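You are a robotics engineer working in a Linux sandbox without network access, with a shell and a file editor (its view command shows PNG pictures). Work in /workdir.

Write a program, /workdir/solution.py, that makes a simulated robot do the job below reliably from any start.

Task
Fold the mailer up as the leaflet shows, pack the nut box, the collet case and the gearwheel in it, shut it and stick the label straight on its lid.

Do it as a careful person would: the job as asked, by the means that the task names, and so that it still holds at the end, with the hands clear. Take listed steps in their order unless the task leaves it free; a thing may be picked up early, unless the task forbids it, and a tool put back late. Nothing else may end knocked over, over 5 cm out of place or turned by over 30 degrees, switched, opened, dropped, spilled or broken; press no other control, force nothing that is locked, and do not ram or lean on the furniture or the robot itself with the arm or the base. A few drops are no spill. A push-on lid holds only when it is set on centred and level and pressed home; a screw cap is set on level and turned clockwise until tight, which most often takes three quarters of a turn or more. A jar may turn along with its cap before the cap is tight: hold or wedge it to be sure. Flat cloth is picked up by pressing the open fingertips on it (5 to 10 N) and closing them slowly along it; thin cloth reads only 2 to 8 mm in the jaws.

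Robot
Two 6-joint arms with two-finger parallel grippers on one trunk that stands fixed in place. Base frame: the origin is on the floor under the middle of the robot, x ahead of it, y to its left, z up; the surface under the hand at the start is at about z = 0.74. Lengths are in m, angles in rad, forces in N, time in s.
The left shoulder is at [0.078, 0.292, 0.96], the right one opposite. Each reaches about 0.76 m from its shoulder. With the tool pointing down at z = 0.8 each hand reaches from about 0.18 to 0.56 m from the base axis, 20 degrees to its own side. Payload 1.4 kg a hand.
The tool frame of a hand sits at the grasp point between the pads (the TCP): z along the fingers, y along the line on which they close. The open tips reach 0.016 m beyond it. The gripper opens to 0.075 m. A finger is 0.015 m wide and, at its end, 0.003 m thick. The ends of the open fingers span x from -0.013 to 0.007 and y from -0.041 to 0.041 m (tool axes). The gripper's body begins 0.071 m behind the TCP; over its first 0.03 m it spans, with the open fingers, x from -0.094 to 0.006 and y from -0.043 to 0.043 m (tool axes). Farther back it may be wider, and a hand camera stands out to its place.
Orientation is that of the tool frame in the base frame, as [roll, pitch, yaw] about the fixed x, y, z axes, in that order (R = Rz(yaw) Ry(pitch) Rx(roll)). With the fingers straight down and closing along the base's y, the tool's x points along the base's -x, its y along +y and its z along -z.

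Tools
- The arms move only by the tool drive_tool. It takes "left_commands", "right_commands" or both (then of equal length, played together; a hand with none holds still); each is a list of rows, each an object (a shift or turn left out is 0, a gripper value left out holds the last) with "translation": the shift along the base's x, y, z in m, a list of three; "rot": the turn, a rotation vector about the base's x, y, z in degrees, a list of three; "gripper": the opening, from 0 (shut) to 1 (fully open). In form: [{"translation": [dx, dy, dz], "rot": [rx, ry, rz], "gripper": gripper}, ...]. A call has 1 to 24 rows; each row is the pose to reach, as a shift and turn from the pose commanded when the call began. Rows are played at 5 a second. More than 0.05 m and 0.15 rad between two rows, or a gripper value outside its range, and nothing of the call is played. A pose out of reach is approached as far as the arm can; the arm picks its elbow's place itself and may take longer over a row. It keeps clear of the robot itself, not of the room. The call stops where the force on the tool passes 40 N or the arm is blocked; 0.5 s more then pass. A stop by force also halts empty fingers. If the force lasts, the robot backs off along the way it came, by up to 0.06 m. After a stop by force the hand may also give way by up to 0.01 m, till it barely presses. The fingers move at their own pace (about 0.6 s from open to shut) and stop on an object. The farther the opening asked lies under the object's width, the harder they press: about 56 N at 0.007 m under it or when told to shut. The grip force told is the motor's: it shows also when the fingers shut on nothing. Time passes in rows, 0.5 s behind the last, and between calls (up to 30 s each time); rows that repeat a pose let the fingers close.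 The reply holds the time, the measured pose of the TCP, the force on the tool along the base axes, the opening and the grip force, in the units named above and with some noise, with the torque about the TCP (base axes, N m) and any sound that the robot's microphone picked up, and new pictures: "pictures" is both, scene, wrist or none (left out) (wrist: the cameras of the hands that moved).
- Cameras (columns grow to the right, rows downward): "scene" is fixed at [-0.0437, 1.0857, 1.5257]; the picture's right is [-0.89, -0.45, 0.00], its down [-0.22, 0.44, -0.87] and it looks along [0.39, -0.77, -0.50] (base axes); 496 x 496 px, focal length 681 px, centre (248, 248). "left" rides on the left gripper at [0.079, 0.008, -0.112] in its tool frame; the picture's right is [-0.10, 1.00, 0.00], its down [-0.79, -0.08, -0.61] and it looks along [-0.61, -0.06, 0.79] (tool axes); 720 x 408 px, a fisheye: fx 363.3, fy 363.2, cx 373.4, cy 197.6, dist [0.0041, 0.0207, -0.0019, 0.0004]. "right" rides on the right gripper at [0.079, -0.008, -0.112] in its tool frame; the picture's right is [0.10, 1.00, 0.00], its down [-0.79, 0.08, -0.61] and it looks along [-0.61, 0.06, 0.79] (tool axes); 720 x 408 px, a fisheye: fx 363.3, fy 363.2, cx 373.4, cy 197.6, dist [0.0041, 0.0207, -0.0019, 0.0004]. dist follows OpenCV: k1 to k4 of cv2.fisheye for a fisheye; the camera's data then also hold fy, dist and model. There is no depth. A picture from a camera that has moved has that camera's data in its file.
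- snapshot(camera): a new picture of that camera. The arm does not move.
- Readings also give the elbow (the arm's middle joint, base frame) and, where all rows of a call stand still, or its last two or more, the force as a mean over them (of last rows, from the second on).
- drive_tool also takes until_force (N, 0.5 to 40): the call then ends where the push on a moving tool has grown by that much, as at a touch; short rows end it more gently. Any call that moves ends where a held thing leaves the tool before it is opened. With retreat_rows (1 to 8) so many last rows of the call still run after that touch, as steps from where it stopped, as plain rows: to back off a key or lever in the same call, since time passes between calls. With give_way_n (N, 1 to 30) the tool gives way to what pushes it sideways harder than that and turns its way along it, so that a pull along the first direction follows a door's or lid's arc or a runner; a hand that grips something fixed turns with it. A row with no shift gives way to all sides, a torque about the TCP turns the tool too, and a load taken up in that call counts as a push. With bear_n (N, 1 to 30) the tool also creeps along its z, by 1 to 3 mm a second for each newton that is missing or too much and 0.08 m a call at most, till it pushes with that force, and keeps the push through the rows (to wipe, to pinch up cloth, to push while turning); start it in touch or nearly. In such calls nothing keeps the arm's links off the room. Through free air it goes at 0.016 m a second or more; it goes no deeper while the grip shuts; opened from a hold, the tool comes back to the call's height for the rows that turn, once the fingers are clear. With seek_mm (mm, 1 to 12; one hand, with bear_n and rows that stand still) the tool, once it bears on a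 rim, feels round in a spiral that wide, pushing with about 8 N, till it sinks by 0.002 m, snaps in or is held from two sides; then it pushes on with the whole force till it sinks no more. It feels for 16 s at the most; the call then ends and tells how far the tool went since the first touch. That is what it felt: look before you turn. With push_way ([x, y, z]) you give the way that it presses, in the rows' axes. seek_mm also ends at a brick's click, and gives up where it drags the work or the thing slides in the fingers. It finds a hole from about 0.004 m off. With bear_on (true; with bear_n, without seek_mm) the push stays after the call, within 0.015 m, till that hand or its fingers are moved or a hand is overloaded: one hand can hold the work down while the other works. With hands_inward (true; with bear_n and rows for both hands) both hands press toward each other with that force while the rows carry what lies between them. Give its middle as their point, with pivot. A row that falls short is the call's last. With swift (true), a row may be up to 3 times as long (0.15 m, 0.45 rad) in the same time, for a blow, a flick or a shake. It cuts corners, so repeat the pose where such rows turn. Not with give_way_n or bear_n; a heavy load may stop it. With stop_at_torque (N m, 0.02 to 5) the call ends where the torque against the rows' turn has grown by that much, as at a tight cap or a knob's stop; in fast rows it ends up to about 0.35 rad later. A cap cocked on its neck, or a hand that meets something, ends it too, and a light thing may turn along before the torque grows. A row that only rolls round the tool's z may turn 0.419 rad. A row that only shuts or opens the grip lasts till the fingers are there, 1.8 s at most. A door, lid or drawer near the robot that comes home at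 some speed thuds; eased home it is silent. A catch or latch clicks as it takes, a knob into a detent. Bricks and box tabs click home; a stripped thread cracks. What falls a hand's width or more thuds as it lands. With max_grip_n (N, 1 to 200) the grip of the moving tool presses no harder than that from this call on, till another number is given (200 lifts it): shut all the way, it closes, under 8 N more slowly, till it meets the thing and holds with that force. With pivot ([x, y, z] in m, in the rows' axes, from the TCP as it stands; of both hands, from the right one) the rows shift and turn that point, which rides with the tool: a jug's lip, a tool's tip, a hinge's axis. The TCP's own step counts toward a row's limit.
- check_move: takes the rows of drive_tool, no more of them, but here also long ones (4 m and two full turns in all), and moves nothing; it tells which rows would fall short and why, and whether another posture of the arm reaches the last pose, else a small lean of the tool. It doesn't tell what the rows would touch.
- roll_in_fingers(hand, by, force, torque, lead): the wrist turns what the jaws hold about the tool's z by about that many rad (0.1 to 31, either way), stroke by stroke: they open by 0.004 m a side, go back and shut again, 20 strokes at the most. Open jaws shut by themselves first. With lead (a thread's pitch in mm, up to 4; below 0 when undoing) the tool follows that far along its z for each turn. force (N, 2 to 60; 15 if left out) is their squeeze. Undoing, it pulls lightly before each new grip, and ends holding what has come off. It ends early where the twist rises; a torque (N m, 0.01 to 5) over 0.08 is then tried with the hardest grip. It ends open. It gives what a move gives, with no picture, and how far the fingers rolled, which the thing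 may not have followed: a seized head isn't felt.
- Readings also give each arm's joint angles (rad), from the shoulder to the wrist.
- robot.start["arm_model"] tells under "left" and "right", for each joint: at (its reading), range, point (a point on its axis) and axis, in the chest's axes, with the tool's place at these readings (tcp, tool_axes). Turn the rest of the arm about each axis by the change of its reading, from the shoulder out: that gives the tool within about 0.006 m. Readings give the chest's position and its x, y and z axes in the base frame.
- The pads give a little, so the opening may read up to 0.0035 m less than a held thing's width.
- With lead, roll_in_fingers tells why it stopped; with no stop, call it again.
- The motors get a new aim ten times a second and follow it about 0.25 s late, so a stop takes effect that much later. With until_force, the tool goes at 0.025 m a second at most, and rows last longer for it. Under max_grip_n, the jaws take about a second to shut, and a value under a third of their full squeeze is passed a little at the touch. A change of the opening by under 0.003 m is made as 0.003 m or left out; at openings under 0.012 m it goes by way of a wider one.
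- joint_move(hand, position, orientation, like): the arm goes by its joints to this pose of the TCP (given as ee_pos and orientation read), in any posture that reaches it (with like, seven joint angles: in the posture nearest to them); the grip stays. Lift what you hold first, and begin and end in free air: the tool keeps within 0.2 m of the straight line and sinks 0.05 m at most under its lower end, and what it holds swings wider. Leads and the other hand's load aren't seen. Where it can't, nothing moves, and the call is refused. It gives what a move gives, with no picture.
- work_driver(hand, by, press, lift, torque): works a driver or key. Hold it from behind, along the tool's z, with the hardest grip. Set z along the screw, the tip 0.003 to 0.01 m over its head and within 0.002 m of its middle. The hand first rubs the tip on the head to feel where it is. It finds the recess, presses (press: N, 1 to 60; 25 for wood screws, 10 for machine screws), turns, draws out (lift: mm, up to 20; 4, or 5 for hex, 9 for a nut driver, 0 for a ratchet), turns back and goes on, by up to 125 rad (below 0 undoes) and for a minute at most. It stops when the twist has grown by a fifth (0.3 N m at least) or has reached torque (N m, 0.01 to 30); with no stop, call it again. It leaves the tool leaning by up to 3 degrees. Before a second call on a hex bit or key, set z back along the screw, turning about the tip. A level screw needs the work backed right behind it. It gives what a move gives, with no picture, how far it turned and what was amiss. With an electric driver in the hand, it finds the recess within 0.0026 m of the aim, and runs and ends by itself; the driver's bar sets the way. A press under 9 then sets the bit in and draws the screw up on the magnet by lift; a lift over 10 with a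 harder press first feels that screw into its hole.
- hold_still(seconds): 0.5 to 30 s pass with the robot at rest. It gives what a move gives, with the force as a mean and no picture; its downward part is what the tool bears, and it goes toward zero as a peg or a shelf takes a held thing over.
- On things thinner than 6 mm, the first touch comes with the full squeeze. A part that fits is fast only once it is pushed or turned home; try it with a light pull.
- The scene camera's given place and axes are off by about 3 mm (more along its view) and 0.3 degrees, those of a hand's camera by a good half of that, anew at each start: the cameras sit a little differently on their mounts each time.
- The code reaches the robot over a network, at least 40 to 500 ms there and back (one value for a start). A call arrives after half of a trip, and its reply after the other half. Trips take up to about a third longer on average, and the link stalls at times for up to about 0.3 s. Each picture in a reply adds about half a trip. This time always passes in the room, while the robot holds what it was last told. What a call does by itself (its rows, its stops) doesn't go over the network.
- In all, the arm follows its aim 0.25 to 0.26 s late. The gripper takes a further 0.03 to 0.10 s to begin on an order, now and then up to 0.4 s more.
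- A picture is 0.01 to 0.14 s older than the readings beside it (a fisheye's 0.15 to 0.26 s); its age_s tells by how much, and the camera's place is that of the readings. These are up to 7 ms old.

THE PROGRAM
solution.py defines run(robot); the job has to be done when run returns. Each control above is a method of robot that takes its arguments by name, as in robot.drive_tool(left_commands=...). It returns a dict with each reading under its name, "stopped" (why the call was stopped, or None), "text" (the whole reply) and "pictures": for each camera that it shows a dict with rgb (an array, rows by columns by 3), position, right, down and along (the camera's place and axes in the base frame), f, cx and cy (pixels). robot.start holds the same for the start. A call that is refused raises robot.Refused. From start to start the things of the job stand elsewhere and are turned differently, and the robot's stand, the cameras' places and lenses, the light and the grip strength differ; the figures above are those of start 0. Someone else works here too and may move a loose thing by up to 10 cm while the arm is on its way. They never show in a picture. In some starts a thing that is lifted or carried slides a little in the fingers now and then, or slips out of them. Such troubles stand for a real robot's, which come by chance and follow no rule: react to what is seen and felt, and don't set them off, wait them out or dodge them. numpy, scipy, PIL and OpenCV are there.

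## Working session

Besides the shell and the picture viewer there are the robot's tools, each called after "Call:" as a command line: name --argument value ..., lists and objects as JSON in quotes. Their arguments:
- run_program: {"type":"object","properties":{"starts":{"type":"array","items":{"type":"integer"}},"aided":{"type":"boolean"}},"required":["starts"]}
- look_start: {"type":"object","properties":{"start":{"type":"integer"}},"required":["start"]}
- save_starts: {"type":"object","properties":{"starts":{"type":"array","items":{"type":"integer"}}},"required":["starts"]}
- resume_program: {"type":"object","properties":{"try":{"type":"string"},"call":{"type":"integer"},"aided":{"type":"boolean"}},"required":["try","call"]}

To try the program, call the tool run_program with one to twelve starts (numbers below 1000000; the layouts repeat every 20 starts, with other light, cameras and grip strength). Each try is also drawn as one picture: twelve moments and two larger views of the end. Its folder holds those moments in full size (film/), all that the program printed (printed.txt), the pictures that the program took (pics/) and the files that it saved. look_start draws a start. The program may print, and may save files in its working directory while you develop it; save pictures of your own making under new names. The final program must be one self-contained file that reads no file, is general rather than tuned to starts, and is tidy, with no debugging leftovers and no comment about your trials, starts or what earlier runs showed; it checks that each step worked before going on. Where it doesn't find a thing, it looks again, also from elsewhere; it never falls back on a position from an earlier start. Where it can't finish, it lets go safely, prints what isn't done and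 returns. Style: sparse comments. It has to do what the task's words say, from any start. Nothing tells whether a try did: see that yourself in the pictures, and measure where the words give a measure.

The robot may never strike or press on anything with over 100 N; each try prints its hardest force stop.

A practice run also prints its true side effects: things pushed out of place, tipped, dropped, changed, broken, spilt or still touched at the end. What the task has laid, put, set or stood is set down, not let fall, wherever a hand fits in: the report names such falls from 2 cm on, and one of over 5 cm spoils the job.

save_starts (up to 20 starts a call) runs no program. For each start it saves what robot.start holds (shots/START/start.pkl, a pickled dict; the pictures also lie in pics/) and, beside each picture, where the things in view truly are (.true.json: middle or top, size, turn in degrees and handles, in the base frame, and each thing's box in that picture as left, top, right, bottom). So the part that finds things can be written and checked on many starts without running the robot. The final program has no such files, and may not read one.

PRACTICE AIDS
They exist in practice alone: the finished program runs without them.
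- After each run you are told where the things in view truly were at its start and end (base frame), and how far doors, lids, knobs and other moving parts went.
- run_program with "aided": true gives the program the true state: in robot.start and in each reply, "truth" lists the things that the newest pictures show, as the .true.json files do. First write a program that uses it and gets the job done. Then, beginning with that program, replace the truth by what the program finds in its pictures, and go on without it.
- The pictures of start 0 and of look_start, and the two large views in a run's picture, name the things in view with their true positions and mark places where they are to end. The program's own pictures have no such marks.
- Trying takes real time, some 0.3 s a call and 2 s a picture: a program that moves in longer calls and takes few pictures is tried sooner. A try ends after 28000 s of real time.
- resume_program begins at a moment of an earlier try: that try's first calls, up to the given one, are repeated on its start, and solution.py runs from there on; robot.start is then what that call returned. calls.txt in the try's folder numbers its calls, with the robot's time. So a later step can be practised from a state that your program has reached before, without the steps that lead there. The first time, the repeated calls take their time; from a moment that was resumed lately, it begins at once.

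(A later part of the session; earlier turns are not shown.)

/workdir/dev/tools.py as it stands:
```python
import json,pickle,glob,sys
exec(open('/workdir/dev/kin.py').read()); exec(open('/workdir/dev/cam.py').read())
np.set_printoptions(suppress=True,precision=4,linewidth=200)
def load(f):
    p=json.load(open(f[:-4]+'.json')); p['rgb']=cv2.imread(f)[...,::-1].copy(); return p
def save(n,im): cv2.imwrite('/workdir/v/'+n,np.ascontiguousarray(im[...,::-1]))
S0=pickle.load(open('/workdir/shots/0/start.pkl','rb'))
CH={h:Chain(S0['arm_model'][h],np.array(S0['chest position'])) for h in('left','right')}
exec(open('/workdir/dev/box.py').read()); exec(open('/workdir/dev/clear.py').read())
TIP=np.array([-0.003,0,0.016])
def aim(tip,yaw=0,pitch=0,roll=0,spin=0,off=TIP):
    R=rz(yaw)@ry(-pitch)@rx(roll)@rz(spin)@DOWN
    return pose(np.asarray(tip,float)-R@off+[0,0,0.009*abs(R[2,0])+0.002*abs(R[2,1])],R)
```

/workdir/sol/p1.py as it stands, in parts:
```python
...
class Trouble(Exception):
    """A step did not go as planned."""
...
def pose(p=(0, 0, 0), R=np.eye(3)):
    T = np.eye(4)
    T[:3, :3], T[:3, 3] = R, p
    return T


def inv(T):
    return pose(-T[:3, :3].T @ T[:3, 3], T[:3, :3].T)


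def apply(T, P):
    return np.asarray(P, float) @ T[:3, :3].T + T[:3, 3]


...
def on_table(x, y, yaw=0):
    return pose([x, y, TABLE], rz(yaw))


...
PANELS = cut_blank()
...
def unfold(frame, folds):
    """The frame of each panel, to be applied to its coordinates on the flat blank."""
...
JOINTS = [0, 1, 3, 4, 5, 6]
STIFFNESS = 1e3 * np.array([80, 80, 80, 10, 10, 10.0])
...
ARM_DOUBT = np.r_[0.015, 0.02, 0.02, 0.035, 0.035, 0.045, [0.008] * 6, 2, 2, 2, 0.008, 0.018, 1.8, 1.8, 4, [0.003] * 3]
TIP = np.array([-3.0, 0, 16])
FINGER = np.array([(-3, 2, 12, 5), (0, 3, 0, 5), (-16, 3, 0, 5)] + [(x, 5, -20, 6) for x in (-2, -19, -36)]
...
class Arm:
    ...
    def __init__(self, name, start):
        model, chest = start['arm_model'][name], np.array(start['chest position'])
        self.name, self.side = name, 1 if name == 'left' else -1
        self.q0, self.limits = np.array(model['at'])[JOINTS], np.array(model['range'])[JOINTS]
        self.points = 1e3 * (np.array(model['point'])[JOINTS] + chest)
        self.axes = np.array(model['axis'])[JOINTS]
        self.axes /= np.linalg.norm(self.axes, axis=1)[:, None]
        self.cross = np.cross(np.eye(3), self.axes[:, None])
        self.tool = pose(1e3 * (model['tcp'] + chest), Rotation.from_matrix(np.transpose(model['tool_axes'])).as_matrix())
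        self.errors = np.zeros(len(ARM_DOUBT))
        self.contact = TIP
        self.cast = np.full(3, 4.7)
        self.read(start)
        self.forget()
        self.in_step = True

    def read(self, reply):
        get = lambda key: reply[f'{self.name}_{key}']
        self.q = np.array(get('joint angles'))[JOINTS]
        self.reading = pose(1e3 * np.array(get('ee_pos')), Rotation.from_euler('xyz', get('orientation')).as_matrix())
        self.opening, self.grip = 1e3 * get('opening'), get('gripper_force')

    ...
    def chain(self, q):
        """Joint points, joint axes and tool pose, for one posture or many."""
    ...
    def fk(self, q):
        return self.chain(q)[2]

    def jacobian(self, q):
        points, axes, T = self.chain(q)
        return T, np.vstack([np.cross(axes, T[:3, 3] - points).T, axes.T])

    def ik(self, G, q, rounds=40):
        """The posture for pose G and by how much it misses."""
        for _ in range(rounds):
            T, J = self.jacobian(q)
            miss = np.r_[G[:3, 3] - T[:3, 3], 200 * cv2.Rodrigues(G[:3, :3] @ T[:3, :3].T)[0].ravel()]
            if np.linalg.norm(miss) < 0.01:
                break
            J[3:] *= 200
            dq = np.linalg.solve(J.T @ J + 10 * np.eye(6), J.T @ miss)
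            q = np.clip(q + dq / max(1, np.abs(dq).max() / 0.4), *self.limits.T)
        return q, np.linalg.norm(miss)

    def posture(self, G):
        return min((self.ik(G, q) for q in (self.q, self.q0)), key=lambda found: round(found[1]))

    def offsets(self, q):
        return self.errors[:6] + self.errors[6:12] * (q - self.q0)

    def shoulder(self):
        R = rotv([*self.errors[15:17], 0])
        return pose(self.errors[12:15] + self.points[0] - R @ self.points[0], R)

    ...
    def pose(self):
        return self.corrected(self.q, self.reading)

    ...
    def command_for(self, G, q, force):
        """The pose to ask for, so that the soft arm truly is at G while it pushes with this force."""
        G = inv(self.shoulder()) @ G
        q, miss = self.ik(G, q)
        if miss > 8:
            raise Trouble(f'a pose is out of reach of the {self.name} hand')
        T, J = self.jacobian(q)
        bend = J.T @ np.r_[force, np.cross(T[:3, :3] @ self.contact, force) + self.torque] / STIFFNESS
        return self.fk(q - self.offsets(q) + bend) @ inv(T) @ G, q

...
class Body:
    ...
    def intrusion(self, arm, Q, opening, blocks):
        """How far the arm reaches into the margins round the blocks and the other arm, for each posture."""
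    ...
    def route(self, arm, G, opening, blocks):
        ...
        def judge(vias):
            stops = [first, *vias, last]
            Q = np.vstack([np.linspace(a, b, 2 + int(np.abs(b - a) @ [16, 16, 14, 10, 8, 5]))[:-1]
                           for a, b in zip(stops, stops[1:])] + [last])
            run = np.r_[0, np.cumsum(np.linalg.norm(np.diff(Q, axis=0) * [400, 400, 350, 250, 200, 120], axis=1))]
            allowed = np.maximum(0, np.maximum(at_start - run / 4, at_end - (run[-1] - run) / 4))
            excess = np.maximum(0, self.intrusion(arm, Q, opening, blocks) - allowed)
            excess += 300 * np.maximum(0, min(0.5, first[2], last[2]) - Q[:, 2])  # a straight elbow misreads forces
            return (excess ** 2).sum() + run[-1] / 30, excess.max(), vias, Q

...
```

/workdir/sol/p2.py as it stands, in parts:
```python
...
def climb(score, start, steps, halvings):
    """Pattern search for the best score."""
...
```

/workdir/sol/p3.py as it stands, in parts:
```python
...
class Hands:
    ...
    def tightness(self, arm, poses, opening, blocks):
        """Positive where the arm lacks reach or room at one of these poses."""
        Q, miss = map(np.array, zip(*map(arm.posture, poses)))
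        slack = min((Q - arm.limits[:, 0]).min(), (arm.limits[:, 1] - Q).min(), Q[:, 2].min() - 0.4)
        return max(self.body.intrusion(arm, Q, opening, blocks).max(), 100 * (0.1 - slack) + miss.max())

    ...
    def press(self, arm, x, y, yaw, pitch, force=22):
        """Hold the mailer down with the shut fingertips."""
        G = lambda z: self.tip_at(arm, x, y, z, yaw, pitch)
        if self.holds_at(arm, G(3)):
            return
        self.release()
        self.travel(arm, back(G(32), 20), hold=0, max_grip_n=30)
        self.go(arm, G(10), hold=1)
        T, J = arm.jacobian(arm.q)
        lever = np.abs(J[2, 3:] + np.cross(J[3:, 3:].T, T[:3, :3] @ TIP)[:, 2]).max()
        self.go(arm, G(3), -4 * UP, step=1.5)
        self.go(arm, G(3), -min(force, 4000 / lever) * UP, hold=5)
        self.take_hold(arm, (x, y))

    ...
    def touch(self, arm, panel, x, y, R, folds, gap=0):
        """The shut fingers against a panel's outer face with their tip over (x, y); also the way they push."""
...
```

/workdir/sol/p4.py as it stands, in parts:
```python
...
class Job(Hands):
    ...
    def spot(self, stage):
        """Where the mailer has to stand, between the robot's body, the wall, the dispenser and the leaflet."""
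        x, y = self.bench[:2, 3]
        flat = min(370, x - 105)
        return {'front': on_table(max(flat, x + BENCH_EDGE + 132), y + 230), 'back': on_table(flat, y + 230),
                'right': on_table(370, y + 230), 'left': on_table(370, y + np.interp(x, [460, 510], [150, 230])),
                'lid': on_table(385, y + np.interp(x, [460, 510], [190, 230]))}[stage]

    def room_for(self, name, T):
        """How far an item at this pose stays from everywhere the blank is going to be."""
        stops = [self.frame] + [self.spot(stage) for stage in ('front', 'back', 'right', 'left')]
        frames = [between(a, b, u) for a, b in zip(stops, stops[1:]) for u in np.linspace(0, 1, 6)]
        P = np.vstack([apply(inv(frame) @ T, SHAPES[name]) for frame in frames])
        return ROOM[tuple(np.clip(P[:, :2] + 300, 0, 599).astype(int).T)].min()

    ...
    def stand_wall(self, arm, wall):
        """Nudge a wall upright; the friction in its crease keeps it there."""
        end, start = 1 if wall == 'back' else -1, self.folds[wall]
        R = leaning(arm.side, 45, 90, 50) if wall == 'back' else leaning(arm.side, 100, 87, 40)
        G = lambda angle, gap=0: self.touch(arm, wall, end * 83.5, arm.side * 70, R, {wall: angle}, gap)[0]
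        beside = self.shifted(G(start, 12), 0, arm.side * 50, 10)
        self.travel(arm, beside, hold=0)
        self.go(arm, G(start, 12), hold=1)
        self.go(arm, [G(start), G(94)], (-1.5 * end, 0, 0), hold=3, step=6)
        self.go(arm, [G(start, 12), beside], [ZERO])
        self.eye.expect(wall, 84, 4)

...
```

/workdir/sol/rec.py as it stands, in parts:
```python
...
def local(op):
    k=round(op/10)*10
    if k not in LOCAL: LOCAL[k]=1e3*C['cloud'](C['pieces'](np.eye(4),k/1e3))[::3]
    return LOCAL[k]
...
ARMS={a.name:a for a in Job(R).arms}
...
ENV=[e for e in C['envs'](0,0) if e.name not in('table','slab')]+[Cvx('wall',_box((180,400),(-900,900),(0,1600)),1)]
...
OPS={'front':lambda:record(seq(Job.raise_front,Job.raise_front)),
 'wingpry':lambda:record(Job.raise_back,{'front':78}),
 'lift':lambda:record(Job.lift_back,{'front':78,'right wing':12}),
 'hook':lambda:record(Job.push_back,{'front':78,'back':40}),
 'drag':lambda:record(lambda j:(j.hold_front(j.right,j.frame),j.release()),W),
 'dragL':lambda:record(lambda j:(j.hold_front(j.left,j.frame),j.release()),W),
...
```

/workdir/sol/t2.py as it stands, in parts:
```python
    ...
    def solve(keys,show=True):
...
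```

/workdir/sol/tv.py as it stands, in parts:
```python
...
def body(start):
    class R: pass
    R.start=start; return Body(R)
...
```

```bash
cd /workdir/sol; cat dry.py rec.py tv.py dv.py sc.py; ls /workdir /workdir/dev
```

```text
import sys,json,pickle,inspect,time,traceback
exec(''.join(open(f'/workdir/sol/p{i}.py').read() for i in(1,2,3,4))+open('/workdir/sol/dv.py').read())
C={}; exec(open('/workdir/dev/tools.py').read(),C); Cvx=C['Cvx']; _box=C['_box']
def m(T): T=T.copy(); T[:3,3]/=1e3; return T
LOCAL={}
def cloud(T,op):
    k=round(op/5)*5
    if k not in LOCAL: P=C['cloud'](C['pieces'](np.eye(4),k/1e3)); LOCAL[k]=P[::2]
    return apply(m(T),LOCAL[k])
def dry(s,verbose=False):
    st=pickle.load(open(f'/workdir/shots/{s}/start.pkl','rb'))
    TR={t['name']:t for c in('scene','left','right') for t in json.load(open(f'/workdir/shots/{s}/pics/000_{c}.true.json'))['things']}
    class R: start=st; Refused=KeyError
    job=Job(R); b=job.body; lx,ly=TR['label']['centre'][:2]
    world={n:on_table(*1e3*np.array(TR[n]['centre'][:2]),TR[n]['yaw']) for n in ITEMS}; S=dict(t=0,carry=None,calls=0,peeled=False); worst={}
    env=[e for e in C['envs'](lx,ly) if e.name!='table']+[Cvx('wall',_box((1e3*lx+180,1e3*lx+400),(-900,900),(0,1600)),1)]
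    def where():
        names=[]; f=sys._getframe()
        while f.f_code.co_name!='dry': names.append(f.f_code.co_name); f=f.f_back
        keep=[n for n in names[::-1] if n not in('achieve','go','move','play','note','where','command_for','<lambda>','both','call','follow','overfold')]
        return '.'.join(keep[:1]+keep[1:][-2:])
    def note(key,v,lim):
        if v<lim:
            k=(where(),key); worst[k]=min(worst.get(k,99),v)
    real=Arm.command_for; rec=[]
    def command_for(arm,G,q,f):
        try: c,q=real(arm,G,q,f)
        except Trouble: q,miss=arm.ik(G,q); c=G; note(arm.name[0]+' REACH',-miss,0)
        rec.append((arm,G,c,q)); return c,q
    def play(rows,options):
        S['t']+=0.2*len(rows)+0.8*math.ceil(len(rows)/24); S['calls']+=math.ceil(len(rows)/24); last={}
        for a in rows[-1]:
            o=rows[-1][a][1]
            if o is not None:
                w=where(); was=a.opening; a.opening=o
                if o==0 and 'pinch' in w: a.opening=2.5
                if o==0 and w.endswith('pick'):
                    S['carry']=n=min(world,key=lambda n:gap(world[n],a.goal)[0]); S['grip']=inv(a.goal)@world.pop(n); a.opening=WIDTHS[n]-1
                elif S['carry'] and a.side>0 and o>was:
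                    T=a.goal@S['grip']; 
                    if 'park' in w: world[S['carry']]=on_table(*T[:2,3],heading(T))
                    S['carry']=None
        for a,G,c,q in rec:
            if a in last and max(gap(last[a],G))<3: continue
            last[a]=G; P=cloud(G,a.opening); n=a.name[0]
            for e in env:
                if e.name=='slab': note(n+' slab',1e3*e.d(cloud(c,a.opening)).min(),3)
                elif not(e.name=='label' and 'stick_label' in where()): note(n+' '+e.name,1e3*e.d(P).min(),12)
            for k,T in world.items():
                if not where().endswith('pick') and not where().endswith('park'):
                    Q=np.abs(apply(inv(T),P*1e3))-[*SHAPES[k].max(0)[:2],17]; note(n+' item',Q.max(1).min(),9)
            note(n+' table',P[:,2].min()*1e3-740,-3)
            O=a.other; To=last.get(O,O.goal)
            if gap(To,G)[0]<330: note(n+' hand',1e3*C['dist'](C['pieces'](m(To),O.opening/1e3),P[::2])[0],6)
            qc=a.ik(c,q)[0]; sl=np.degrees(np.minimum(qc-a.limits[:,0],a.limits[:,1]-qc)); note(n+f' joint{sl.argmin()}',sl.min(),3); note(n+' elbow',np.degrees(q[2]),22)
            a.q=q
        for a in rows[-1]:
            if gap(a.fk(a.q),a.goal)[0]>3: a.q=a.posture(a.goal)[0]
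        for a in rows[-1]: a.reading=a.goal; a.command=rows[-1][a][0]
        rec.clear()
    def call(tool,**k):
        S['t']+=k.get('seconds',0)+0.4; S['calls']+=1
        if 'latch' in where(): b.clicks+=1
    route=b.route
    def tolerant(arm,G,op,blocks):
        try: p,e=route(arm,G,op,blocks)
        except Trouble: note(arm.name[0]+' GOAL',-arm.posture(G)[1],0); return [G],0
        note(arm.name[0]+' excess',-e,-6); return p,0
    b.route=tolerant
    class V:
        def __init__(s,arm): s.arm=arm
    def see(view,flat=False):
        if job.eye.doubt[0,0]>1e4: job.eye.expect_at(tframe(list(TR.values())),1,1)
        for h in HINGES: job.eye.expect(h,90 if h in job.latched else job.eye.folds[h],1)
        if job.eye.folds['lid']==80: job.eye.expect('lid',90,1)
        job.frame,job.folds=job.eye.frame,job.eye.folds; return True
    def find(view,name,h,where):
        if name=='label': return pose([1e3*lx,1e3*ly,806]) if h==806 else job.frame@pose([0,0,68])
        return world.get(name)
    globals()['find_thing']=find; Arm.command_for=command_for; b.play=play; b.call=call; job.see=see; job.snap=lambda a:(call('snap'),V(a))[1]; job.eye.check_mount=lambda v:0
    def afresh():
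        e=sys.exc_info(); print('  TROUBLE',e[1],[f.name for f in traceback.extract_tb(e[2])][1:]); rec.clear(); raise StopIteration
    job.start_afresh=afresh; t=time.process_time(); o=''
    for what,done,action,most in job.steps():
        try: job.achieve(done,action,most)
        except StopIteration: break
        o+=f' {S["t"]:.0f}'
    Arm.command_for=real
    print(s,f'lx {lx} calls {S["calls"]} t',o); return worst
if __name__=='__main__':
    A={}
    import multiprocessing as mp
    L=list(map(int,sys.argv[1:]))
    for s,W in zip(L,mp.Pool(2).map(dry,L,1)):
        for k,v in W.items(): A.setdefault(k,[]).append(f'{s}:{v:.0f}')
    for k in sorted(A): print(*k,' '.join(A[k]))
# records the contact phases of each op in the mailer's frame, and rates them for other spots
import sys,json,pickle,time
exec(''.join(open(f'/workdir/sol/p{i}.py').read() for i in(1,2,3,4))+open('/workdir/sol/dv.py').read())
C={}; exec(open('/workdir/dev/tools.py').read(),C); Cvx=C['Cvx']; _box=C['_box']
class R: start=pickle.load(open('/workdir/shots/9/start.pkl','rb')); Refused=KeyError
LOCAL={}
def local(op):
    k=round(op/10)*10
    if k not in LOCAL: LOCAL[k]=1e3*C['cloud'](C['pieces'](np.eye(4),k/1e3))[::3]
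    return LOCAL[k]
def record(act,folds={},latched=False):
    job=Job(R); b=job.body; F=job.frame=on_table(360,-44); job.eye.expect_at(F,1,1); job.bench=on_table(560,-280); out=[]; S={}
    for k,v in folds.items(): job.eye.expect(k,v,1)
    job.folds=job.eye.folds
    def command_for(arm,G,q,f):
        out.append((arm.name,inv(F)@G,f.copy(),arm.torque.copy(),arm.contact.copy(),arm.opening,S.pop(arm,False))); return G,q
    for a in job.arms: a.command_for=partial(command_for,a); a.reading=a.goal
    def play(rows,o):
        for a,(T,op) in rows[-1].items():
            a.reading=a.command=a.goal
            if op is not None: a.opening=op
    def travel(arm,G,opening=0,**k): arm.goal=arm.command=G; S[arm]=True; arm.opening=arm.opening if opening is None else opening; job.go(arm,G,[ZERO],opening)
    def pinch(arm,f): arm.opening=2.5
    def call(*a,**k): b.clicks+=1
    b.play=play; b.call=call; job.travel=travel; job.pinch=pinch; job.spot=lambda s:F
    for n in('look','stand_by','bring_to','snap'): setattr(job,n,lambda *a,**k:None)
    act(job); keep=[]; last={}
    for e in out:
        if e[6] or max(np.array(gap(last[e[0]][1],e[1]))/[14,7])>1 or np.linalg.norm(e[2]-last[e[0]][2])>3: keep.append(e); last[e[0]]=e
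    return keep
ARMS={a.name:a for a in Job(R).arms}
def kin(op,F,why=False):
    """worst of: joint slack (deg), elbow-22, slab (mm/2)"""
    q={}; w=(99,'')
    for i,(n,G,f,tq,c,o,new) in enumerate(op):
        a=ARMS[n]; G=F@G; q[n],miss=a.ik(G,a.q0,60) if new else a.ik(G,q[n],12); f=F[:3,:3]@f
        T,Jm=a.jacobian(q[n]); qc=q[n]+Jm.T@np.r_[f,np.cross(T[:3,:3]@c,f)+tq]/STIFFNESS
        sl=np.degrees(np.minimum(np.minimum(qc,q[n])-a.limits[:,0],a.limits[:,1]-np.maximum(qc,q[n]))); sl[2]=np.degrees(min(qc[2],q[n][2]))-22
        P=apply(a.fk(qc),local(o)); slab=np.maximum(P[:,0]-168,P[:,2]-848).min()/2
        w=min(w,(sl.min()-miss/3.5,f'{n[0]}{sl.argmin()}'+f'@{i}/{len(op)}'*why),(slab,n[0]+'S'+f'@{i}/{len(op)}'*why))
    return w
ENV=[e for e in C['envs'](0,0) if e.name not in('table','slab')]+[Cvx('wall',_box((180,400),(-900,900),(0,1600)),1)]
def env(op,F,why=False):
    """F relative to the dispenser"""
    P=np.array([apply(F@G,local(o)[:len(local(0))])/1e3 for n,G,f,tq,c,o,new in op]); out=[]
    for e in ENV: d=e.d(P.reshape(-1,3)); i=d.argmin()//P.shape[1]; out.append((1e3*d.min(),op[i][0][0]+e.name[:3]+f'@{i}/{len(op)}'*why))
    return min(out)
W={'front':78,'back':80}; E=lambda n:{n+' back ear':83,n+' front ear':83}; LAT=lambda n:{n+' '+k:90 for k in('outer','top','inner','back ear','front ear')}; BOX={'front':89,'back':89,**LAT('left'),**LAT('right')}
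def seq(*fs): return lambda j:[(f(j),setattr(j,'folds',j.eye.folds)) for f in fs]
def sides(n): return seq(*[lambda j:j.fold_side(getattr(j,n))]*4)
def label(j):
    j.find_label=lambda *a:j.frame@pose([0,0,68]); t=j.travel; n=[0]
    def travel(*a,**k):
        n[0]+=1
        if n[0]==2: j.right.command_for=keep
        t(*a,**k)
    keep=j.right.command_for; j.right.command_for=lambda G,q,f:(G,q); j.travel=travel; j.stick_label()
OPS={'front':lambda:record(seq(Job.raise_front,Job.raise_front)),
 'wingpry':lambda:record(Job.raise_back,{'front':78}),
 'lift':lambda:record(Job.lift_back,{'front':78,'right wing':12}),
 'hook':lambda:record(Job.push_back,{'front':78,'back':40}),
 'drag':lambda:record(lambda j:(j.hold_front(j.right,j.frame),j.release()),W),
 'dragL':lambda:record(lambda j:(j.hold_front(j.left,j.frame),j.release()),W),
 'flap':lambda:record(Job.fold_flap,BOX),'lid':lambda:record(Job.shut_lid,{**BOX,'flap':88}),'label':lambda:record(label,BOX)}
for n in('right','left'):
    for w in('back','front'):
        OPS[f'ear{n[0]}{w[0]}']=lambda n=n,w=w:record(lambda j:j.fold_ear(getattr(j,n),w),W)
        OPS[f'stand{n[0]}{w[0]}']=lambda n=n,w=w:record(lambda j:j.stand_wall(getattr(j,n),w),W)
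    OPS['side'+n[0]]=lambda n=n:record(sides(n),{**W,**E(n)})
    OPS['latch'+n[0]]=lambda n=n:record(lambda j:(j.roll_over(getattr(j,n),50,95),j.latch(getattr(j,n))),{**W,**E(n)})
    OPS['wing'+n[0]]=lambda n=n:record(lambda j:j.fold_wing(getattr(j,n)),{**BOX,'flap':88})
def row(name):
    op=OPS[name](); o=name.ljust(8)
    for x in(340,360,380): o+=' |'+' '.join('%3.0f%s'%((lambda w:(max(w[0],-99),w[1] if w[0]<4 else '  '))(kin(op,on_table(x,y)))) for y in(-160,-110,-60,0,50))
    o+='\n   env  '
    for x in(-100,-140,-190): o+=' |'+' '.join('%3.0f%s'%((lambda w:(w[0],w[1] if w[0]<12 else '    '))(env(op,on_table(x,y)))) for y in(160,190,215,235))
    return o
if __name__=='__main__':
    import multiprocessing as mp
    print('kin: x 340|360|380, y -160 -110 -60 0 50;  env: dx -100|-140|-190, dy 160 190 215 235')
    for o in mp.Pool(2).map(row,sys.argv[1:] or list(OPS),1): print(o)
exec(open('/workdir/sol/p1.py').read()+open('/workdir/sol/p2.py').read()+open('/workdir/sol/dv.py').read())
import json,glob
def body(start):
    class R: pass
    R.start=start; return Body(R)
def drawview(tr,v,txt='',sc=1):
    l=v.light; im=np.stack([l+v.blue*2/3-v.red/3,l-(v.red+v.blue)/3,l+v.red*2/3-v.blue/3],-1); im=np.uint8(np.clip(np.exp(im)*125,0,255))
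    im[v.clear<0.5]=im[v.clear<0.5]//2+np.uint8([50,0,50])
    for T,o in zip(tr.panels(tr.state[:tr.SHAPE]),OUTLINES): cv2.polylines(im,[np.int32(v.project(apply(T,o))*16)],True,(255,255,0),1,cv2.LINE_AA,4)
    cv2.putText(im,txt,(4,16),0,0.55,(0,255,255),1); return cv2.resize(im,None,fx=sc,fy=sc,interpolation=cv2.INTER_AREA)
def sheet(ims,cols,name='a.png'):
    ims=list(ims)
    while len(ims)%cols: ims.append(ims[0]*0)
    cv2.imwrite('/workdir/v/'+name,np.vstack([np.hstack(ims[k:k+cols]) for k in range(0,len(ims),cols)]))
def drawedges(tr,v,im,reach=4):
    keep={}; orig=v.profiles
    def spy(image,uv,n,r): keep['uv'],keep['n']=uv,n; return orig(image,uv,n,r)
    v.profiles=spy; off,w,J,outer=tr.measure(v,reach); del v.profiles
    if not len(off): return im
    for u,n,o,k,ou in zip(keep['uv'],keep['n'],off,w,outer):
        c=(0,0,255) if k==0 else (0,255,0) if k==1 and abs(o)<2 else (0,160,255) if k==1 else (255,100,0)
        if k or ou: cv2.circle(im,tuple(np.int32((u+n*o*(k>0))*16)),20,c,-1,cv2.LINE_AA,4)
    return im
NAMES={'front wall':'front','back wall':'back','lid':'lid','tuck flap':'flap'}
for _w in('left','right'): NAMES.update({f'{_w} {a}':f'{_w} {b}' for a,b in(('front ear',)*2,('back ear',)*2,('outer wall','outer'),('wall top','top'),('inner wall','inner'),('lid wing','wing'))})
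def oldlogs(pat):
    folds={}; F=None
    for f in sorted(glob.glob(f'/workdir/runs/{pat}/log.pkl')):
        d=pickle.load(open(f,'rb')); cps=sorted(glob.glob(f[:-7]+'solution.py')); ns={}
        src=open(cps[0]).read()
        if 'CP=pickle' in src:
            exec('import pickle,base64\n'+[l for l in src.split('\n') if l.startswith('CP=')][0],ns); fo=ns['CP'].get('folds',{})
            folds={({'L':'left ','R':'right '}[k[-1]]+k[:-1] if k[-1] in'LR' else k):v for k,v in fo.items()}
        else: folds={}
        for i,e in enumerate(d['log']):
            seen={NAMES[t['name'][7:]]:t['now'] for t in e['truth'] or [] if t['name'][7:] in NAMES and 'now' in t}; folds=dict(folds,**seen); F2=tframe(e['truth'] or []); F=F if F2 is None else F2
            tilt=[t['tilt'] for t in e['truth'] or [] if t['name']=='mailer']
            for c,p in e['pics'].items():
                if c!='scene': yield f.split('/')[-2],i,c,p,e['r'],F,folds,seen,(tilt or [0])[0]
def calibrated(s):
    d=pickle.load(open(f'../runs/096_start{s}/arm.pkl','rb')); st=pickle.load(open(f'../shots/{s}/start.pkl','rb')); b=body(st); tr=Tracker(b.arms); tr.expect_at(d['F'],1,0.4)
    for a in b.arms[::-1]: v=View(a,st['pictures'][a.name]); tr.check_mount(v); tr.observe_flat(v)
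    for e in d['D'][::5]:
        a=getattr(b,e['h']); a.q=e['q']; a.reading=e['T']; a.opening=0; a.other.reading=pose([260,a.other.side*420,1000],DOWN)
        tr.observe_flat(View(a,dict(e['p'],rgb=cv2.imdecode(e['p']['png'],1))))
    return b,tr
import pickle,time,os,sys
np.set_printoptions(suppress=True,precision=2,linewidth=200)
def tframe(truth,name='mailer'):
    m=[t for t in truth if t['name']==name]
    return on_table(1e3*m[0]['centre'][0],1e3*m[0]['centre'][1],m[0]['yaw']+90) if m else None
def jpg(p):
    q={k:v for k,v in p.items() if k!='rgb'}; q['png']=cv2.imencode('.png',p['rgb'],[cv2.IMWRITE_PNG_COMPRESSION,1])[1]; return q
exec(''.join(open(f'/workdir/sol/p{i}.py').read() for i in(1,2,3,4))+open('/workdir/sol/dv.py').read())
class R: start=pickle.load(open('/workdir/shots/9/start.pkl','rb'))
J=Job(R); L,Rr=J.arms
def trace(arm,poses,show=True):
    q=arm.ik(poses[0],arm.q0,80)[0]; w=[]
    for G in poses:
        q,m=arm.ik(G,q); sl=np.degrees(np.minimum(q-arm.limits[:,0],arm.limits[:,1]-q)); w.append(min(sl.min(),np.degrees(q[2])-20)-m/3.5)
        if show: print(np.degrees(q).round(),round(m))
    return min(w)
/workdir:
__pycache__
dev
pics
runs
shots
sol
solution.py
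start0
v

/workdir/dev:
an1.py
an10.py
an11.py
an12.py
an13.py
an14.py
an15.py
an16.py
an17.py
an18.py
an19.py
an2.py
an20.py
an21.py
an22.py
an23.py
an24.py
an25.py
an3.py
an4.py
an5.py
an6.py
an7.py
an8.py
an9.py
arm.py
base0.py
base1.py
box.py
cam.py
clear.py
cp.py
e1.py
e10.py
e11.py
e12.py
e13.py
e14.py
e15.py
e16.py
e17.py
e18.py
e19.py
e2.py
e20.py
e21.py
e22.py
e3.py
e4.py
e5.py
e6.py
e7.py
e8.py
e9.py
flat.py
kin.py
lay.py
lib0.py
m.py
mk
ops.py
ops2.py
ops3.py
ops4.py
ops5.py
ops6.py
ops_old.py
pr
srch.py
tools.py
```

View /workdir/start0/pics/000_scene.png

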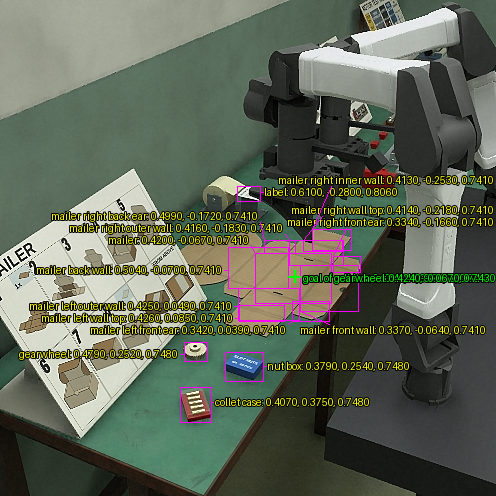

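```bash
cd /workdir/sol; python3 - <<'E'
s=open('p1.py').read()
a=s.index("    def ik(self"); b=s.index("    def posture(self")
s=s[:a]+'''    def ik(self, G, q, rounds=40):
        """The posture for pose G and by how much it misses. At a limit the turn gives way, not the contact point."""
        for _ in range(rounds):
            T, J = self.jacobian(q)
            J[3:] *= TURN_WEIGHT
            miss = np.r_[apply(G - T, self.contact), TURN_WEIGHT * cv2.Rodrigues(G[:3, :3] @ T[:3, :3].T)[0].ravel()]
            for _ in range(3):
                dq = np.linalg.solve(J.T @ J + (3 + 5 * np.linalg.norm(miss)) * np.eye(6), J.T @ miss)
                barred = (q <= self.limits[:, 0]) & (dq < 0) | (q >= self.limits[:, 1]) & (dq > 0)
                if not barred.any():
                    break
                J[:, barred] = 0
            if np.abs(dq).max() < 1e-4:
                break
            q = np.clip(q + dq / max(1, np.abs(dq).max() / 0.4), *self.limits.T)
        return q, np.linalg.norm(miss)

'''+s[b:]
s=s.replace('''        points, axes, T = self.chain(q)
        return T, np.vstack([np.cross(axes, T[:3, 3] - points).T, axes.T])''','''        """The tool pose, and how each joint shifts the contact point and turns the tool."""
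        points, axes, T = self.chain(q)
        return T, np.vstack([np.cross(axes, apply(T, self.contact) - points).T, axes.T])''')
s=s.replace('''        G = inv(self.shoulder()) @ G
        q, miss = self.ik(G, q)
        if miss > 8:
            raise Trouble(f'a pose is out of reach of the {self.name} hand')
        T, J = self.jacobian(q)
        bend = J.T @ np.r_[force, np.cross(T[:3, :3] @ self.contact, force) + self.torque] / STIFFNESS
        return self.fk(q - self.offsets(q) + bend) @ inv(T) @ G, q''','''        q, miss = self.ik(inv(self.shoulder()) @ G, q)
        if miss > 15:
            raise Trouble(f'a pose is out of reach of the {self.name} hand')
        bend = self.jacobian(q)[1].T @ np.r_[force, self.torque] / STIFFNESS
        return self.fk(np.clip(q - self.offsets(q) + bend, *(self.limits + [-0.06, 0.06]).T)), q''')
s=s.replace('''        self.q0, self.limits = np.array(model['at'])[JOINTS], np.array(model['range'])[JOINTS]
''','''        self.q0, self.limits = np.array(model['at'])[JOINTS], np.array(model['range'])[JOINTS] + [0.08, -0.08]
        self.limits[2, 0] = 0.4  # a straight elbow misreads forces
''')
s=s.replace('''            excess += 300 * np.maximum(0, min(0.5, first[2], last[2]) - Q[:, 2])  # a straight elbow misreads forces
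''','')
s=s.replace("        if miss > 8:\n            raise Trouble(f'a pose is out of reach of the {arm.name}","        if miss > 15:\n            raise Trouble(f'a pose is out of reach of the {arm.name}")
s=s.replace("TIP = np.array([-3.0, 0, 16])","TURN_WEIGHT = 30\nTIP = np.array([-3.0, 0, 16])")
open('p1.py','w').write(s)
s=open('p3.py').read()
s=s.replace('''        slack = min((Q - arm.limits[:, 0]).min(), (arm.limits[:, 1] - Q).min(), Q[:, 2].min() - 0.4)
        return max(self.body.intrusion(arm, Q, opening, blocks).max(), 100 * (0.1 - slack) + miss.max())''','''        return max(self.body.intrusion(arm, Q, opening, blocks).max(), 3 * miss.max() - 3)''')
s=s.replace('''        T, J = arm.jacobian(arm.q)
        lever = np.abs(J[2, 3:] + np.cross(J[3:, 3:].T, T[:3, :3] @ TIP)[:, 2]).max()
''','''        lever = np.abs(arm.jacobian(arm.q)[1][2, 3:]).max()
''')
open('p3.py','w').write(s)
E
cat > opt.py <<'E'
from rec import *
BL=np.vstack
def blank(folds):
    T=unfold(pose(),folds); return np.vstack([apply(T[n],o) for n,o in zip(PANELS,[np.vstack([np.linspace([*a,1.5],[*b,1.5],1+int(np.linalg.norm(b-a)/8),False) for a,b in zip(o,np.roll(o,-1,0))]) for *_,o in PANELS.values()])])
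def rate(op,F,bench,why=False):
    q={}; dev=(0,''); slab=(99,''); P=[]; B=inv(bench)
    for i,(n,G,f,tq,c,o,new) in enumerate(op):
        a=ARMS[n]; a.contact=c; G=F@G; q[n],miss=a.ik(G,a.q0,60) if new else a.ik(G,q[n],8); f=F[:3,:3]@f
        T,Jm=a.jacobian(q[n]); qc=q[n]+Jm.T@np.r_[f,tq]/STIFFNESS
        j=np.minimum(q[n]-a.limits[:,0],a.limits[:,1]-q[n]).argmin(); tag=f'@{i}/{len(op)}'*why
        dev=max(dev,(math.degrees(miss/TURN_WEIGHT),f'{n[0]}{j}'+tag))
        Q=apply(a.fk(qc),local(o)); slab=min(slab,(np.maximum(Q[:,0]-168,Q[:,2]-848).min(),n[0]+'S'+tag))
        P.append(apply(B@T,local(o)[:len(local(0))])/1e3)
    P=np.array(P); out=[]
    for e in ENV: d=e.d(P.reshape(-1,3)); i=d.argmin()//P.shape[1]; out.append((1e3*d.min(),op[i][0][0]+e.name[:3]+f'@{i}/{len(op)}'*why))
    return dev,slab,min(out)
def own(P,F,bench):
    P=apply(inv(bench)@F,P)/1e3; return min((1e3*e.d(P).min(),'B'+e.name[:3]) for e in ENV)
STAGES={'front':(['front'],[{}]),'back':(['wingpry','lift','hook'],[{'front':78}]),
 'right':(['earrb','earrf','standrb','standrf','sider','latchr'],[{'front':78,'back':72}]),
 'left':(['earlb','earlf','standlb','standlf','sidel','latchl'],[{'front':89,'back':89,**LAT('right')}]),
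 'lid':(['flap','wingl','wingr','lid','label'],[BOX])}
for k in list(OPS): STAGES.setdefault(k,([k],[BOX if k[:4] in('flap','lid','labe') or k in('wingl','wingr') else {'front':78} if k in('wingpry','lift','hook') else {'front':78,'back':72}]))
CL=[(460,-380),(460,-330),(460,-230),(460,-180),(510,-330),(510,-180),(560,-380),(560,-280),(610,-280)]
def worst(ops,Ps,F,bench,why=False):
    o=[own(P,F,bench) for P in Ps]
    for name,op in ops:
        d,s,e=rate(op,F,bench,why); o+=[(20-d[0]*1.5,name+':'+d[1]),(s[0]+8,name+':'+s[1]),(e[0],name+':'+e[1])]
    return sorted(o)
def one(a):
    st,(lx,ly)=a; ops=[(n,OPS[n]()) for n in STAGES[st][0]]; Ps=[blank(f) for f in STAGES[st][1]]; bench=on_table(lx,ly)
    sc=lambda p:-sum(max(0,20-v)**3 for v,_ in worst(ops,Ps,on_table(*p),bench))**(1/3)-0.03*abs(p[2])-0.01*abs(p[1]-ly-215)-0.01*abs(p[0]-370)
    p,v=climb(sc,[min(370,lx-105),ly+215,0],[16,24,10],2)
    return f'{st} {lx},{ly}: x {p[0]:.0f} dy {p[1]-ly:.0f} yaw {p[2]:.0f} '+' '.join(f'{v:.0f}{w}' for v,w in worst(ops,Ps,on_table(*p),bench,True)[:4] if v<16)
if __name__=='__main__':
    import multiprocessing as mp
    for o in mp.Pool(2).imap(one,[(s,c) for s in sys.argv[1:] for c in CL]): print(o,flush=True)
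E
export OMP_NUM_THREADS=1 OPENBLAS_NUM_THREADS=1; time python3 opt.py front back right left lid
```

```text
front 460,-380: x 347 dy 215 yaw 0 14front:rS@20/40
front 460,-330: x 347 dy 215 yaw 0 14front:rS@20/40
front 460,-230: x 347 dy 215 yaw 0 14front:rS@20/40
front 460,-180: x 347 dy 215 yaw 0 14front:rS@20/40
front 510,-330: x 370 dy 215 yaw 0 
front 510,-180: x 370 dy 215 yaw 0 
front 560,-380: x 370 dy 215 yaw 0 
front 560,-280: x 370 dy 215 yaw 0 
front 610,-280: x 370 dy 215 yaw 0 
back 460,-380: x 315 dy 263 yaw -10 
back 460,-330: x 315 dy 215 yaw -10 
back 460,-230: x 311 dy 215 yaw 0 
back 460,-180: x 307 dy 203 yaw 0 
back 510,-330: x 354 dy 239 yaw -10 
back 510,-180: x 350 dy 167 yaw -8 
back 560,-380: x 350 dy 287 yaw -10 
back 560,-280: x 370 dy 215 yaw -10 
back 610,-280: x 370 dy 215 yaw -10 
right 460,-380: x 399 dy 275 yaw -10 
right 460,-330: x 371 dy 281 yaw 0 
right 460,-230: x 371 dy 215 yaw 0 
right 460,-180: x 371 dy 215 yaw 0 
right 510,-330: x 398 dy 227 yaw -10 
right 510,-180: x 370 dy 215 yaw 0 
right 560,-380: x 398 dy 275 yaw -10 
right 560,-280: x 370 dy 233 yaw 0 
right 610,-280: x 370 dy 233 yaw 0 
left 460,-380: x 371 dy 215 yaw 0 
left 460,-330: x 371 dy 215 yaw 0 
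left 460,-230: x 371 dy 215 yaw 0 
left 460,-180: x 371 dy 215 yaw 0 
left 510,-330: x 370 dy 215 yaw 0 
left 510,-180: x 370 dy 215 yaw 0 
left 560,-380: x 370 dy 215 yaw 0 
left 560,-280: x 370 dy 215 yaw 0 
left 610,-280: x 370 dy 215 yaw 0 
lid 460,-380: x 383 dy 227 yaw 0 
lid 460,-330: x 383 dy 215 yaw 0 
lid 460,-230: x 383 dy 215 yaw 2 
lid 460,-180: x 383 dy 215 yaw 2 
lid 510,-330: x 382 dy 215 yaw 0 
lid 510,-180: x 386 dy 215 yaw 2 
lid 560,-380: x 382 dy 227 yaw 0 
lid 560,-280: x 382 dy 215 yaw 0 
lid 610,-280: x 382 dy 215 yaw 0 
real	1m42.015s
user	3m12.016s
sys	0m3.154s
```

```bash
cd /workdir/sol; sed -i 's/bench=on_table(lx,ly)/bench=pose([lx,ly,0])/' opt.py; grep -n "def envs" -A12 ../dev/tools.py; export OMP_NUM_THREADS=1 OPENBLAS_NUM_THREADS=1; time python3 opt.py front back right left lid
```

```text
front 460,-380: x 347 dy 215 yaw 0 14front:rS@20/40
front 460,-330: x 347 dy 215 yaw 0 14front:rS@20/40
front 460,-230: x 347 dy 215 yaw 0 14front:rS@20/40
front 460,-180: x 347 dy 215 yaw 0 14front:rS@20/40
front 510,-330: x 370 dy 215 yaw 0 
front 510,-180: x 370 dy 215 yaw 0 
front 560,-380: x 370 dy 215 yaw 0 
front 560,-280: x 370 dy 215 yaw 0 
front 610,-280: x 370 dy 215 yaw 0 
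back 460,-380: x 299 dy 257 yaw -10 7wingpry:rpos@9/20 7lift:rpos@9/43 11Blea
back 460,-330: x 259 dy 227 yaw 0 10Blea 14wingpry:rpos@9/20 15lift:rpos@9/43
back 460,-230: x 299 dy 197 yaw 10 9Blea 12lift:r3@42/43 14lift:rdis@9/43 14wingpry:rdis@9/20
back 460,-180: x 295 dy 197 yaw 10 9Blea 14wingpry:rdis@9/20 15lift:rdis@9/43
back 510,-330: x 350 dy 257 yaw -10 7wingpry:rpos@9/20 7lift:rpos@9/43 11Blea
back 510,-180: x 366 dy 227 yaw 0 2hook:r2@8/41 8wingpry:rdis@9/20 9lift:rdis@9/43 10Blea
back 560,-380: x 262 dy 239 yaw -10 
back 560,-280: x 314 dy 239 yaw 0 
back 610,-280: x 334 dy 263 yaw 0 
right 460,-380: x 355 dy 383 yaw 5 
right 460,-330: x 359 dy 359 yaw 0 
right 460,-230: x 355 dy 341 yaw 0 
right 460,-180: x 355 dy 341 yaw 0 
right 510,-330: x 370 dy 281 yaw 0 
right 510,-180: x 370 dy 281 yaw 0 
right 560,-380: x 398 dy 275 yaw -10 
right 560,-280: x 370 dy 251 yaw 0 
right 610,-280: x 370 dy 233 yaw 0 
left 460,-380: x 351 dy 95 yaw 0 13Blab 13latchl:l2@12/28 14earlb:rS@7/29 14earlf:rS@7/22
left 460,-330: x 351 dy 53 yaw 0 13Blab 14earlb:rS@7/29 14earlf:rS@7/22 14sidel:rS@7/67
left 460,-230: x 355 dy -19 yaw 0 9Blab 16earlb:rS@7/29 16earlf:rS@7/22 16sidel:rS@7/67
left 460,-180: x 355 dy 101 yaw 0 9Blab 12earlb:rS@7/29 12earlf:rS@7/22 12sidel:rS@7/67
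left 510,-330: x 370 dy 149 yaw 0 
left 510,-180: x 370 dy 149 yaw 0 
left 560,-380: x 370 dy 215 yaw 0 
left 560,-280: x 370 dy 215 yaw 0 
left 610,-280: x 370 dy 215 yaw 0 
lid 460,-380: x 371 dy 179 yaw 0 13lid:lS@28/31 14wingr:r3@3/22 14wingl:llea@4/22 15label:rS@20/50
lid 460,-330: x 375 dy 155 yaw 0 
lid 460,-230: x 375 dy 155 yaw 0 
lid 460,-180: x 375 dy 155 yaw 0 
lid 510,-330: x 382 dy 215 yaw 0 
lid 510,-180: x 386 dy 215 yaw 2 
lid 560,-380: x 382 dy 227 yaw 0 
lid 560,-280: x 382 dy 215 yaw 0 
lid 610,-280: x 382 dy 215 yaw 0 
real	1m55.238s
user	3m43.875s
sys	0m4.108s
```

```bash
cd /workdir/sol; python3 - <<'E'
s=open('p4.py').read()
s=s.replace('''        G = lambda angle, gap=0: self.touch(arm, wall, end * 83.5, arm.side * 70, R, {wall: angle}, gap)[0]
''','''        spot = (arm.name + ' wing', 133, arm.side * 76) if wall == 'back' else (wall, -83.5, arm.side * 70)
        G = lambda angle, gap=0: self.touch(arm, *spot, R, {wall: angle}, gap)[0]
''')
open('p4.py','w').write(s)
s=open('opt.py').read()
s=s.replace("'right':(['earrb','earrf','standrb'","'rears':(['earrb','earrf','drag'],[{'front':78,'back':72}]),'right':(['standrb'").replace("'lift','hook']","'lift','hook','drag']")
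s=s.replace("-0.01*abs(p[0]-370)","-0.01*abs(p[0]-370)-max(0,lx-250-p[0])-max(0,p[1]-ly-255)-0.1*abs(p[2])").replace("[min(370,lx-105),ly+215,0]","[min(370,lx-105) if st not in('back','rears') else max(300,lx-250),ly+215,0]")
open('opt.py','w').write(s)
E
export OMP_NUM_THREADS=1 OPENBLAS_NUM_THREADS=1; time python3 opt.py back rears right; python3 -c "
from rec import *
for e in ENV: print(e.name, e.V.min(0)*1e3 if hasattr(e,'V') else vars(e).keys())
"
```

```text
back 460,-380: x 316 dy 245 yaw -5 6wingpry:rdis@9/20 7Blea 7lift:rdis@9/43 12lift:r3@42/43
back 460,-330: x 304 dy 227 yaw 0 9wingpry:rdis@9/20 10lift:rdis@9/43 10Blea 13lift:r3@42/43
back 460,-230: x 304 dy 227 yaw 0 9wingpry:rdis@9/20 10lift:rdis@9/43 10Blea
back 460,-180: x 304 dy 227 yaw 0 9wingpry:rdis@9/20 10lift:rdis@9/43 10Blea 15hook:r2@37/41
back 510,-330: x 304 dy 227 yaw 0 10Blea 13lift:r3@42/43 14wingpry:rpos@9/20 15lift:rpos@9/43
back 510,-180: x 304 dy 227 yaw 0 10Blea 14wingpry:rpos@9/20 15hook:r2@37/41 15lift:rpos@9/43
back 560,-380: x 310 dy 251 yaw -5 14lift:r3@42/43
back 560,-280: x 314 dy 239 yaw 0 
back 610,-280: x 360 dy 245 yaw -2 
rears 460,-380: x 340 dy 251 yaw -10 5earrb:rlab@13/28 6earrf:rS@9/21 8earrf:r5@7/21 9earrb:rS@16/28
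rears 460,-330: x 336 dy 257 yaw -5 6earrb:rlab@8/28 11earrf:rS@9/21
rears 460,-230: x 308 dy 257 yaw 15 11earrb:rlab@9/28 15earrb:lS@6/28 15earrf:lS@6/21
rears 460,-180: x 308 dy 257 yaw 15 11earrb:rlab@9/28 15earrb:lS@6/28 15earrf:lS@6/21
rears 510,-330: x 348 dy 251 yaw -8 
rears 510,-180: x 324 dy 251 yaw 12 
rears 560,-380: x 390 dy 233 yaw -20 
rears 560,-280: x 358 dy 239 yaw 0 
rears 610,-280: x 368 dy 233 yaw 0 
right 460,-380: x 351 dy 251 yaw 0 7latchr:rS@20/28 10sider:rlab@12/66 12latchr:rlab@5/28 14sider:rS@43/66
right 460,-330: x 359 dy 167 yaw 0 11standrf:r5@6/7 12sider:rlab@57/66 12latchr:rlab@5/28 13standrb:rlab@7/8
right 460,-230: x 355 dy 167 yaw 0 13standrb:rlab@7/8 13latchr:rS@20/28 13latchr:rlab@5/28 13Blab
right 460,-180: x 355 dy 167 yaw 0 13standrb:rlab@0/8 13latchr:rlab@5/28 13Blab 15latchr:rS@20/28
right 510,-330: x 370 dy 215 yaw 0 
right 510,-180: x 370 dy 215 yaw 0 
right 560,-380: x 398 dy 239 yaw 0 
right 560,-280: x 370 dy 215 yaw 0 
right 610,-280: x 370 dy 215 yaw 0 
label [-43. -30. 800.]
post [  5. -32. 740.]
disp [ 65. -42. 740.]
leaflet [-25. 365. 740.]
wall [ 180. -900.    0.]
real	0m45.223s
user	1m25.700s
sys	0m1.740s
```

```bash
cd /workdir/sol; python3 - <<'E'
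s=open('p4.py').read()
a=s.index("        flat = min(370, x - 105)"); b=s.index("    def room_for")
s=s[:a]+'''        ahead, aside = {'front': ((348, 370, 372, 422), (222, 222, 225, 228)),
                        'back': ((304, 304, 315, 360), (227, 227, 235, 235)),
                        'right': ((358, 372, 380, 380), (305, 265, 245, 235)),
                        'left': ((356, 370, 375, 380), (110, 150, 215, 235)),
                        'lid': ((376, 383, 383, 383), (165, 210, 220, 235))}[stage]
        depths = 460, 510, 560, 610
        return on_table(np.interp(x, depths, ahead), y + np.interp(x, depths, aside))

'''+s[b:]
open('p4.py','w').write(s)
E
cat > ev.py <<'E'
from opt import *
def ev(a):
    st,(lx,ly)=a; names=dict(STAGES,right=(STAGES['rears'][0]+STAGES['right'][0],STAGES['right'][1]))[st]; ops=[(n,OPS[n]()) for n in names[0]]; Ps=[blank(f) for f in names[1]]
    class J: bench=on_table(lx,ly)
    F=Job.spot(J,st); return f'{st} {lx},{ly}: '+' '.join(f'{v:.0f}{w}' for v,w in worst(ops,Ps,F,pose([lx,ly,0]),True)[:5] if v<14)
if __name__=='__main__':
    import multiprocessing as mp
    for o in mp.Pool(2).imap(ev,[(s,c) for s in sys.argv[1:] for c in CL]):
        if o[-2:]!=': ': print(o,flush=True)
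E
export OMP_NUM_THREADS=1 OPENBLAS_NUM_THREADS=1; time python3 ev.py front back right left lid
```

```text
front 560,-380: 12Blea
front 560,-280: 12Blea
front 610,-280: 9Blea
back 460,-380: 6lift:r3@42/43 9wingpry:rdis@9/20 10lift:rdis@9/43 10Blea
back 460,-330: 9wingpry:rdis@9/20 10lift:rdis@9/43 10Blea 13lift:r3@42/43
back 460,-230: 9wingpry:rdis@9/20 10lift:rdis@9/43 10Blea
back 460,-180: 9wingpry:rdis@9/20 10lift:rdis@9/43 10Blea
back 510,-330: 10Blea 13lift:r3@42/43
back 510,-180: 10Blea
back 560,-380: 6lift:r3@42/43
back 610,-280: 13lift:r3@42/43
right 460,-380: 6sider:rlab@9/66 12earrf:r5@7/21
right 460,-330: 6sider:rlab@9/66
right 460,-230: 6sider:rlab@9/66
right 460,-180: 6sider:rlab@9/66
right 510,-330: 10earrb:rlab@14/28
right 510,-180: 10earrb:rlab@14/28
right 560,-380: -6earrf:r5@7/21
left 460,-380: 3standlb:llea@7/8 8Blab
left 460,-330: 3standlb:llea@7/8 8Blab
left 460,-230: 3standlb:llea@0/8 8Blab 12earlb:rS@7/29 12earlf:rS@7/22 12sidel:rS@7/67
left 460,-180: 3standlb:llea@0/8 8Blab 13earlb:rS@7/29 13earlf:rS@7/22 13sidel:rS@7/67
lid 460,-380: 11label:l2@49/50 11wingr:r3@3/22 13wingl:llea@3/22
lid 460,-330: 13wingl:llea@3/22
lid 460,-230: 13wingl:llea@3/22
lid 460,-180: 13wingl:llea@3/22
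real	0m6.476s
user	0m11.431s
sys	0m0.186s
```

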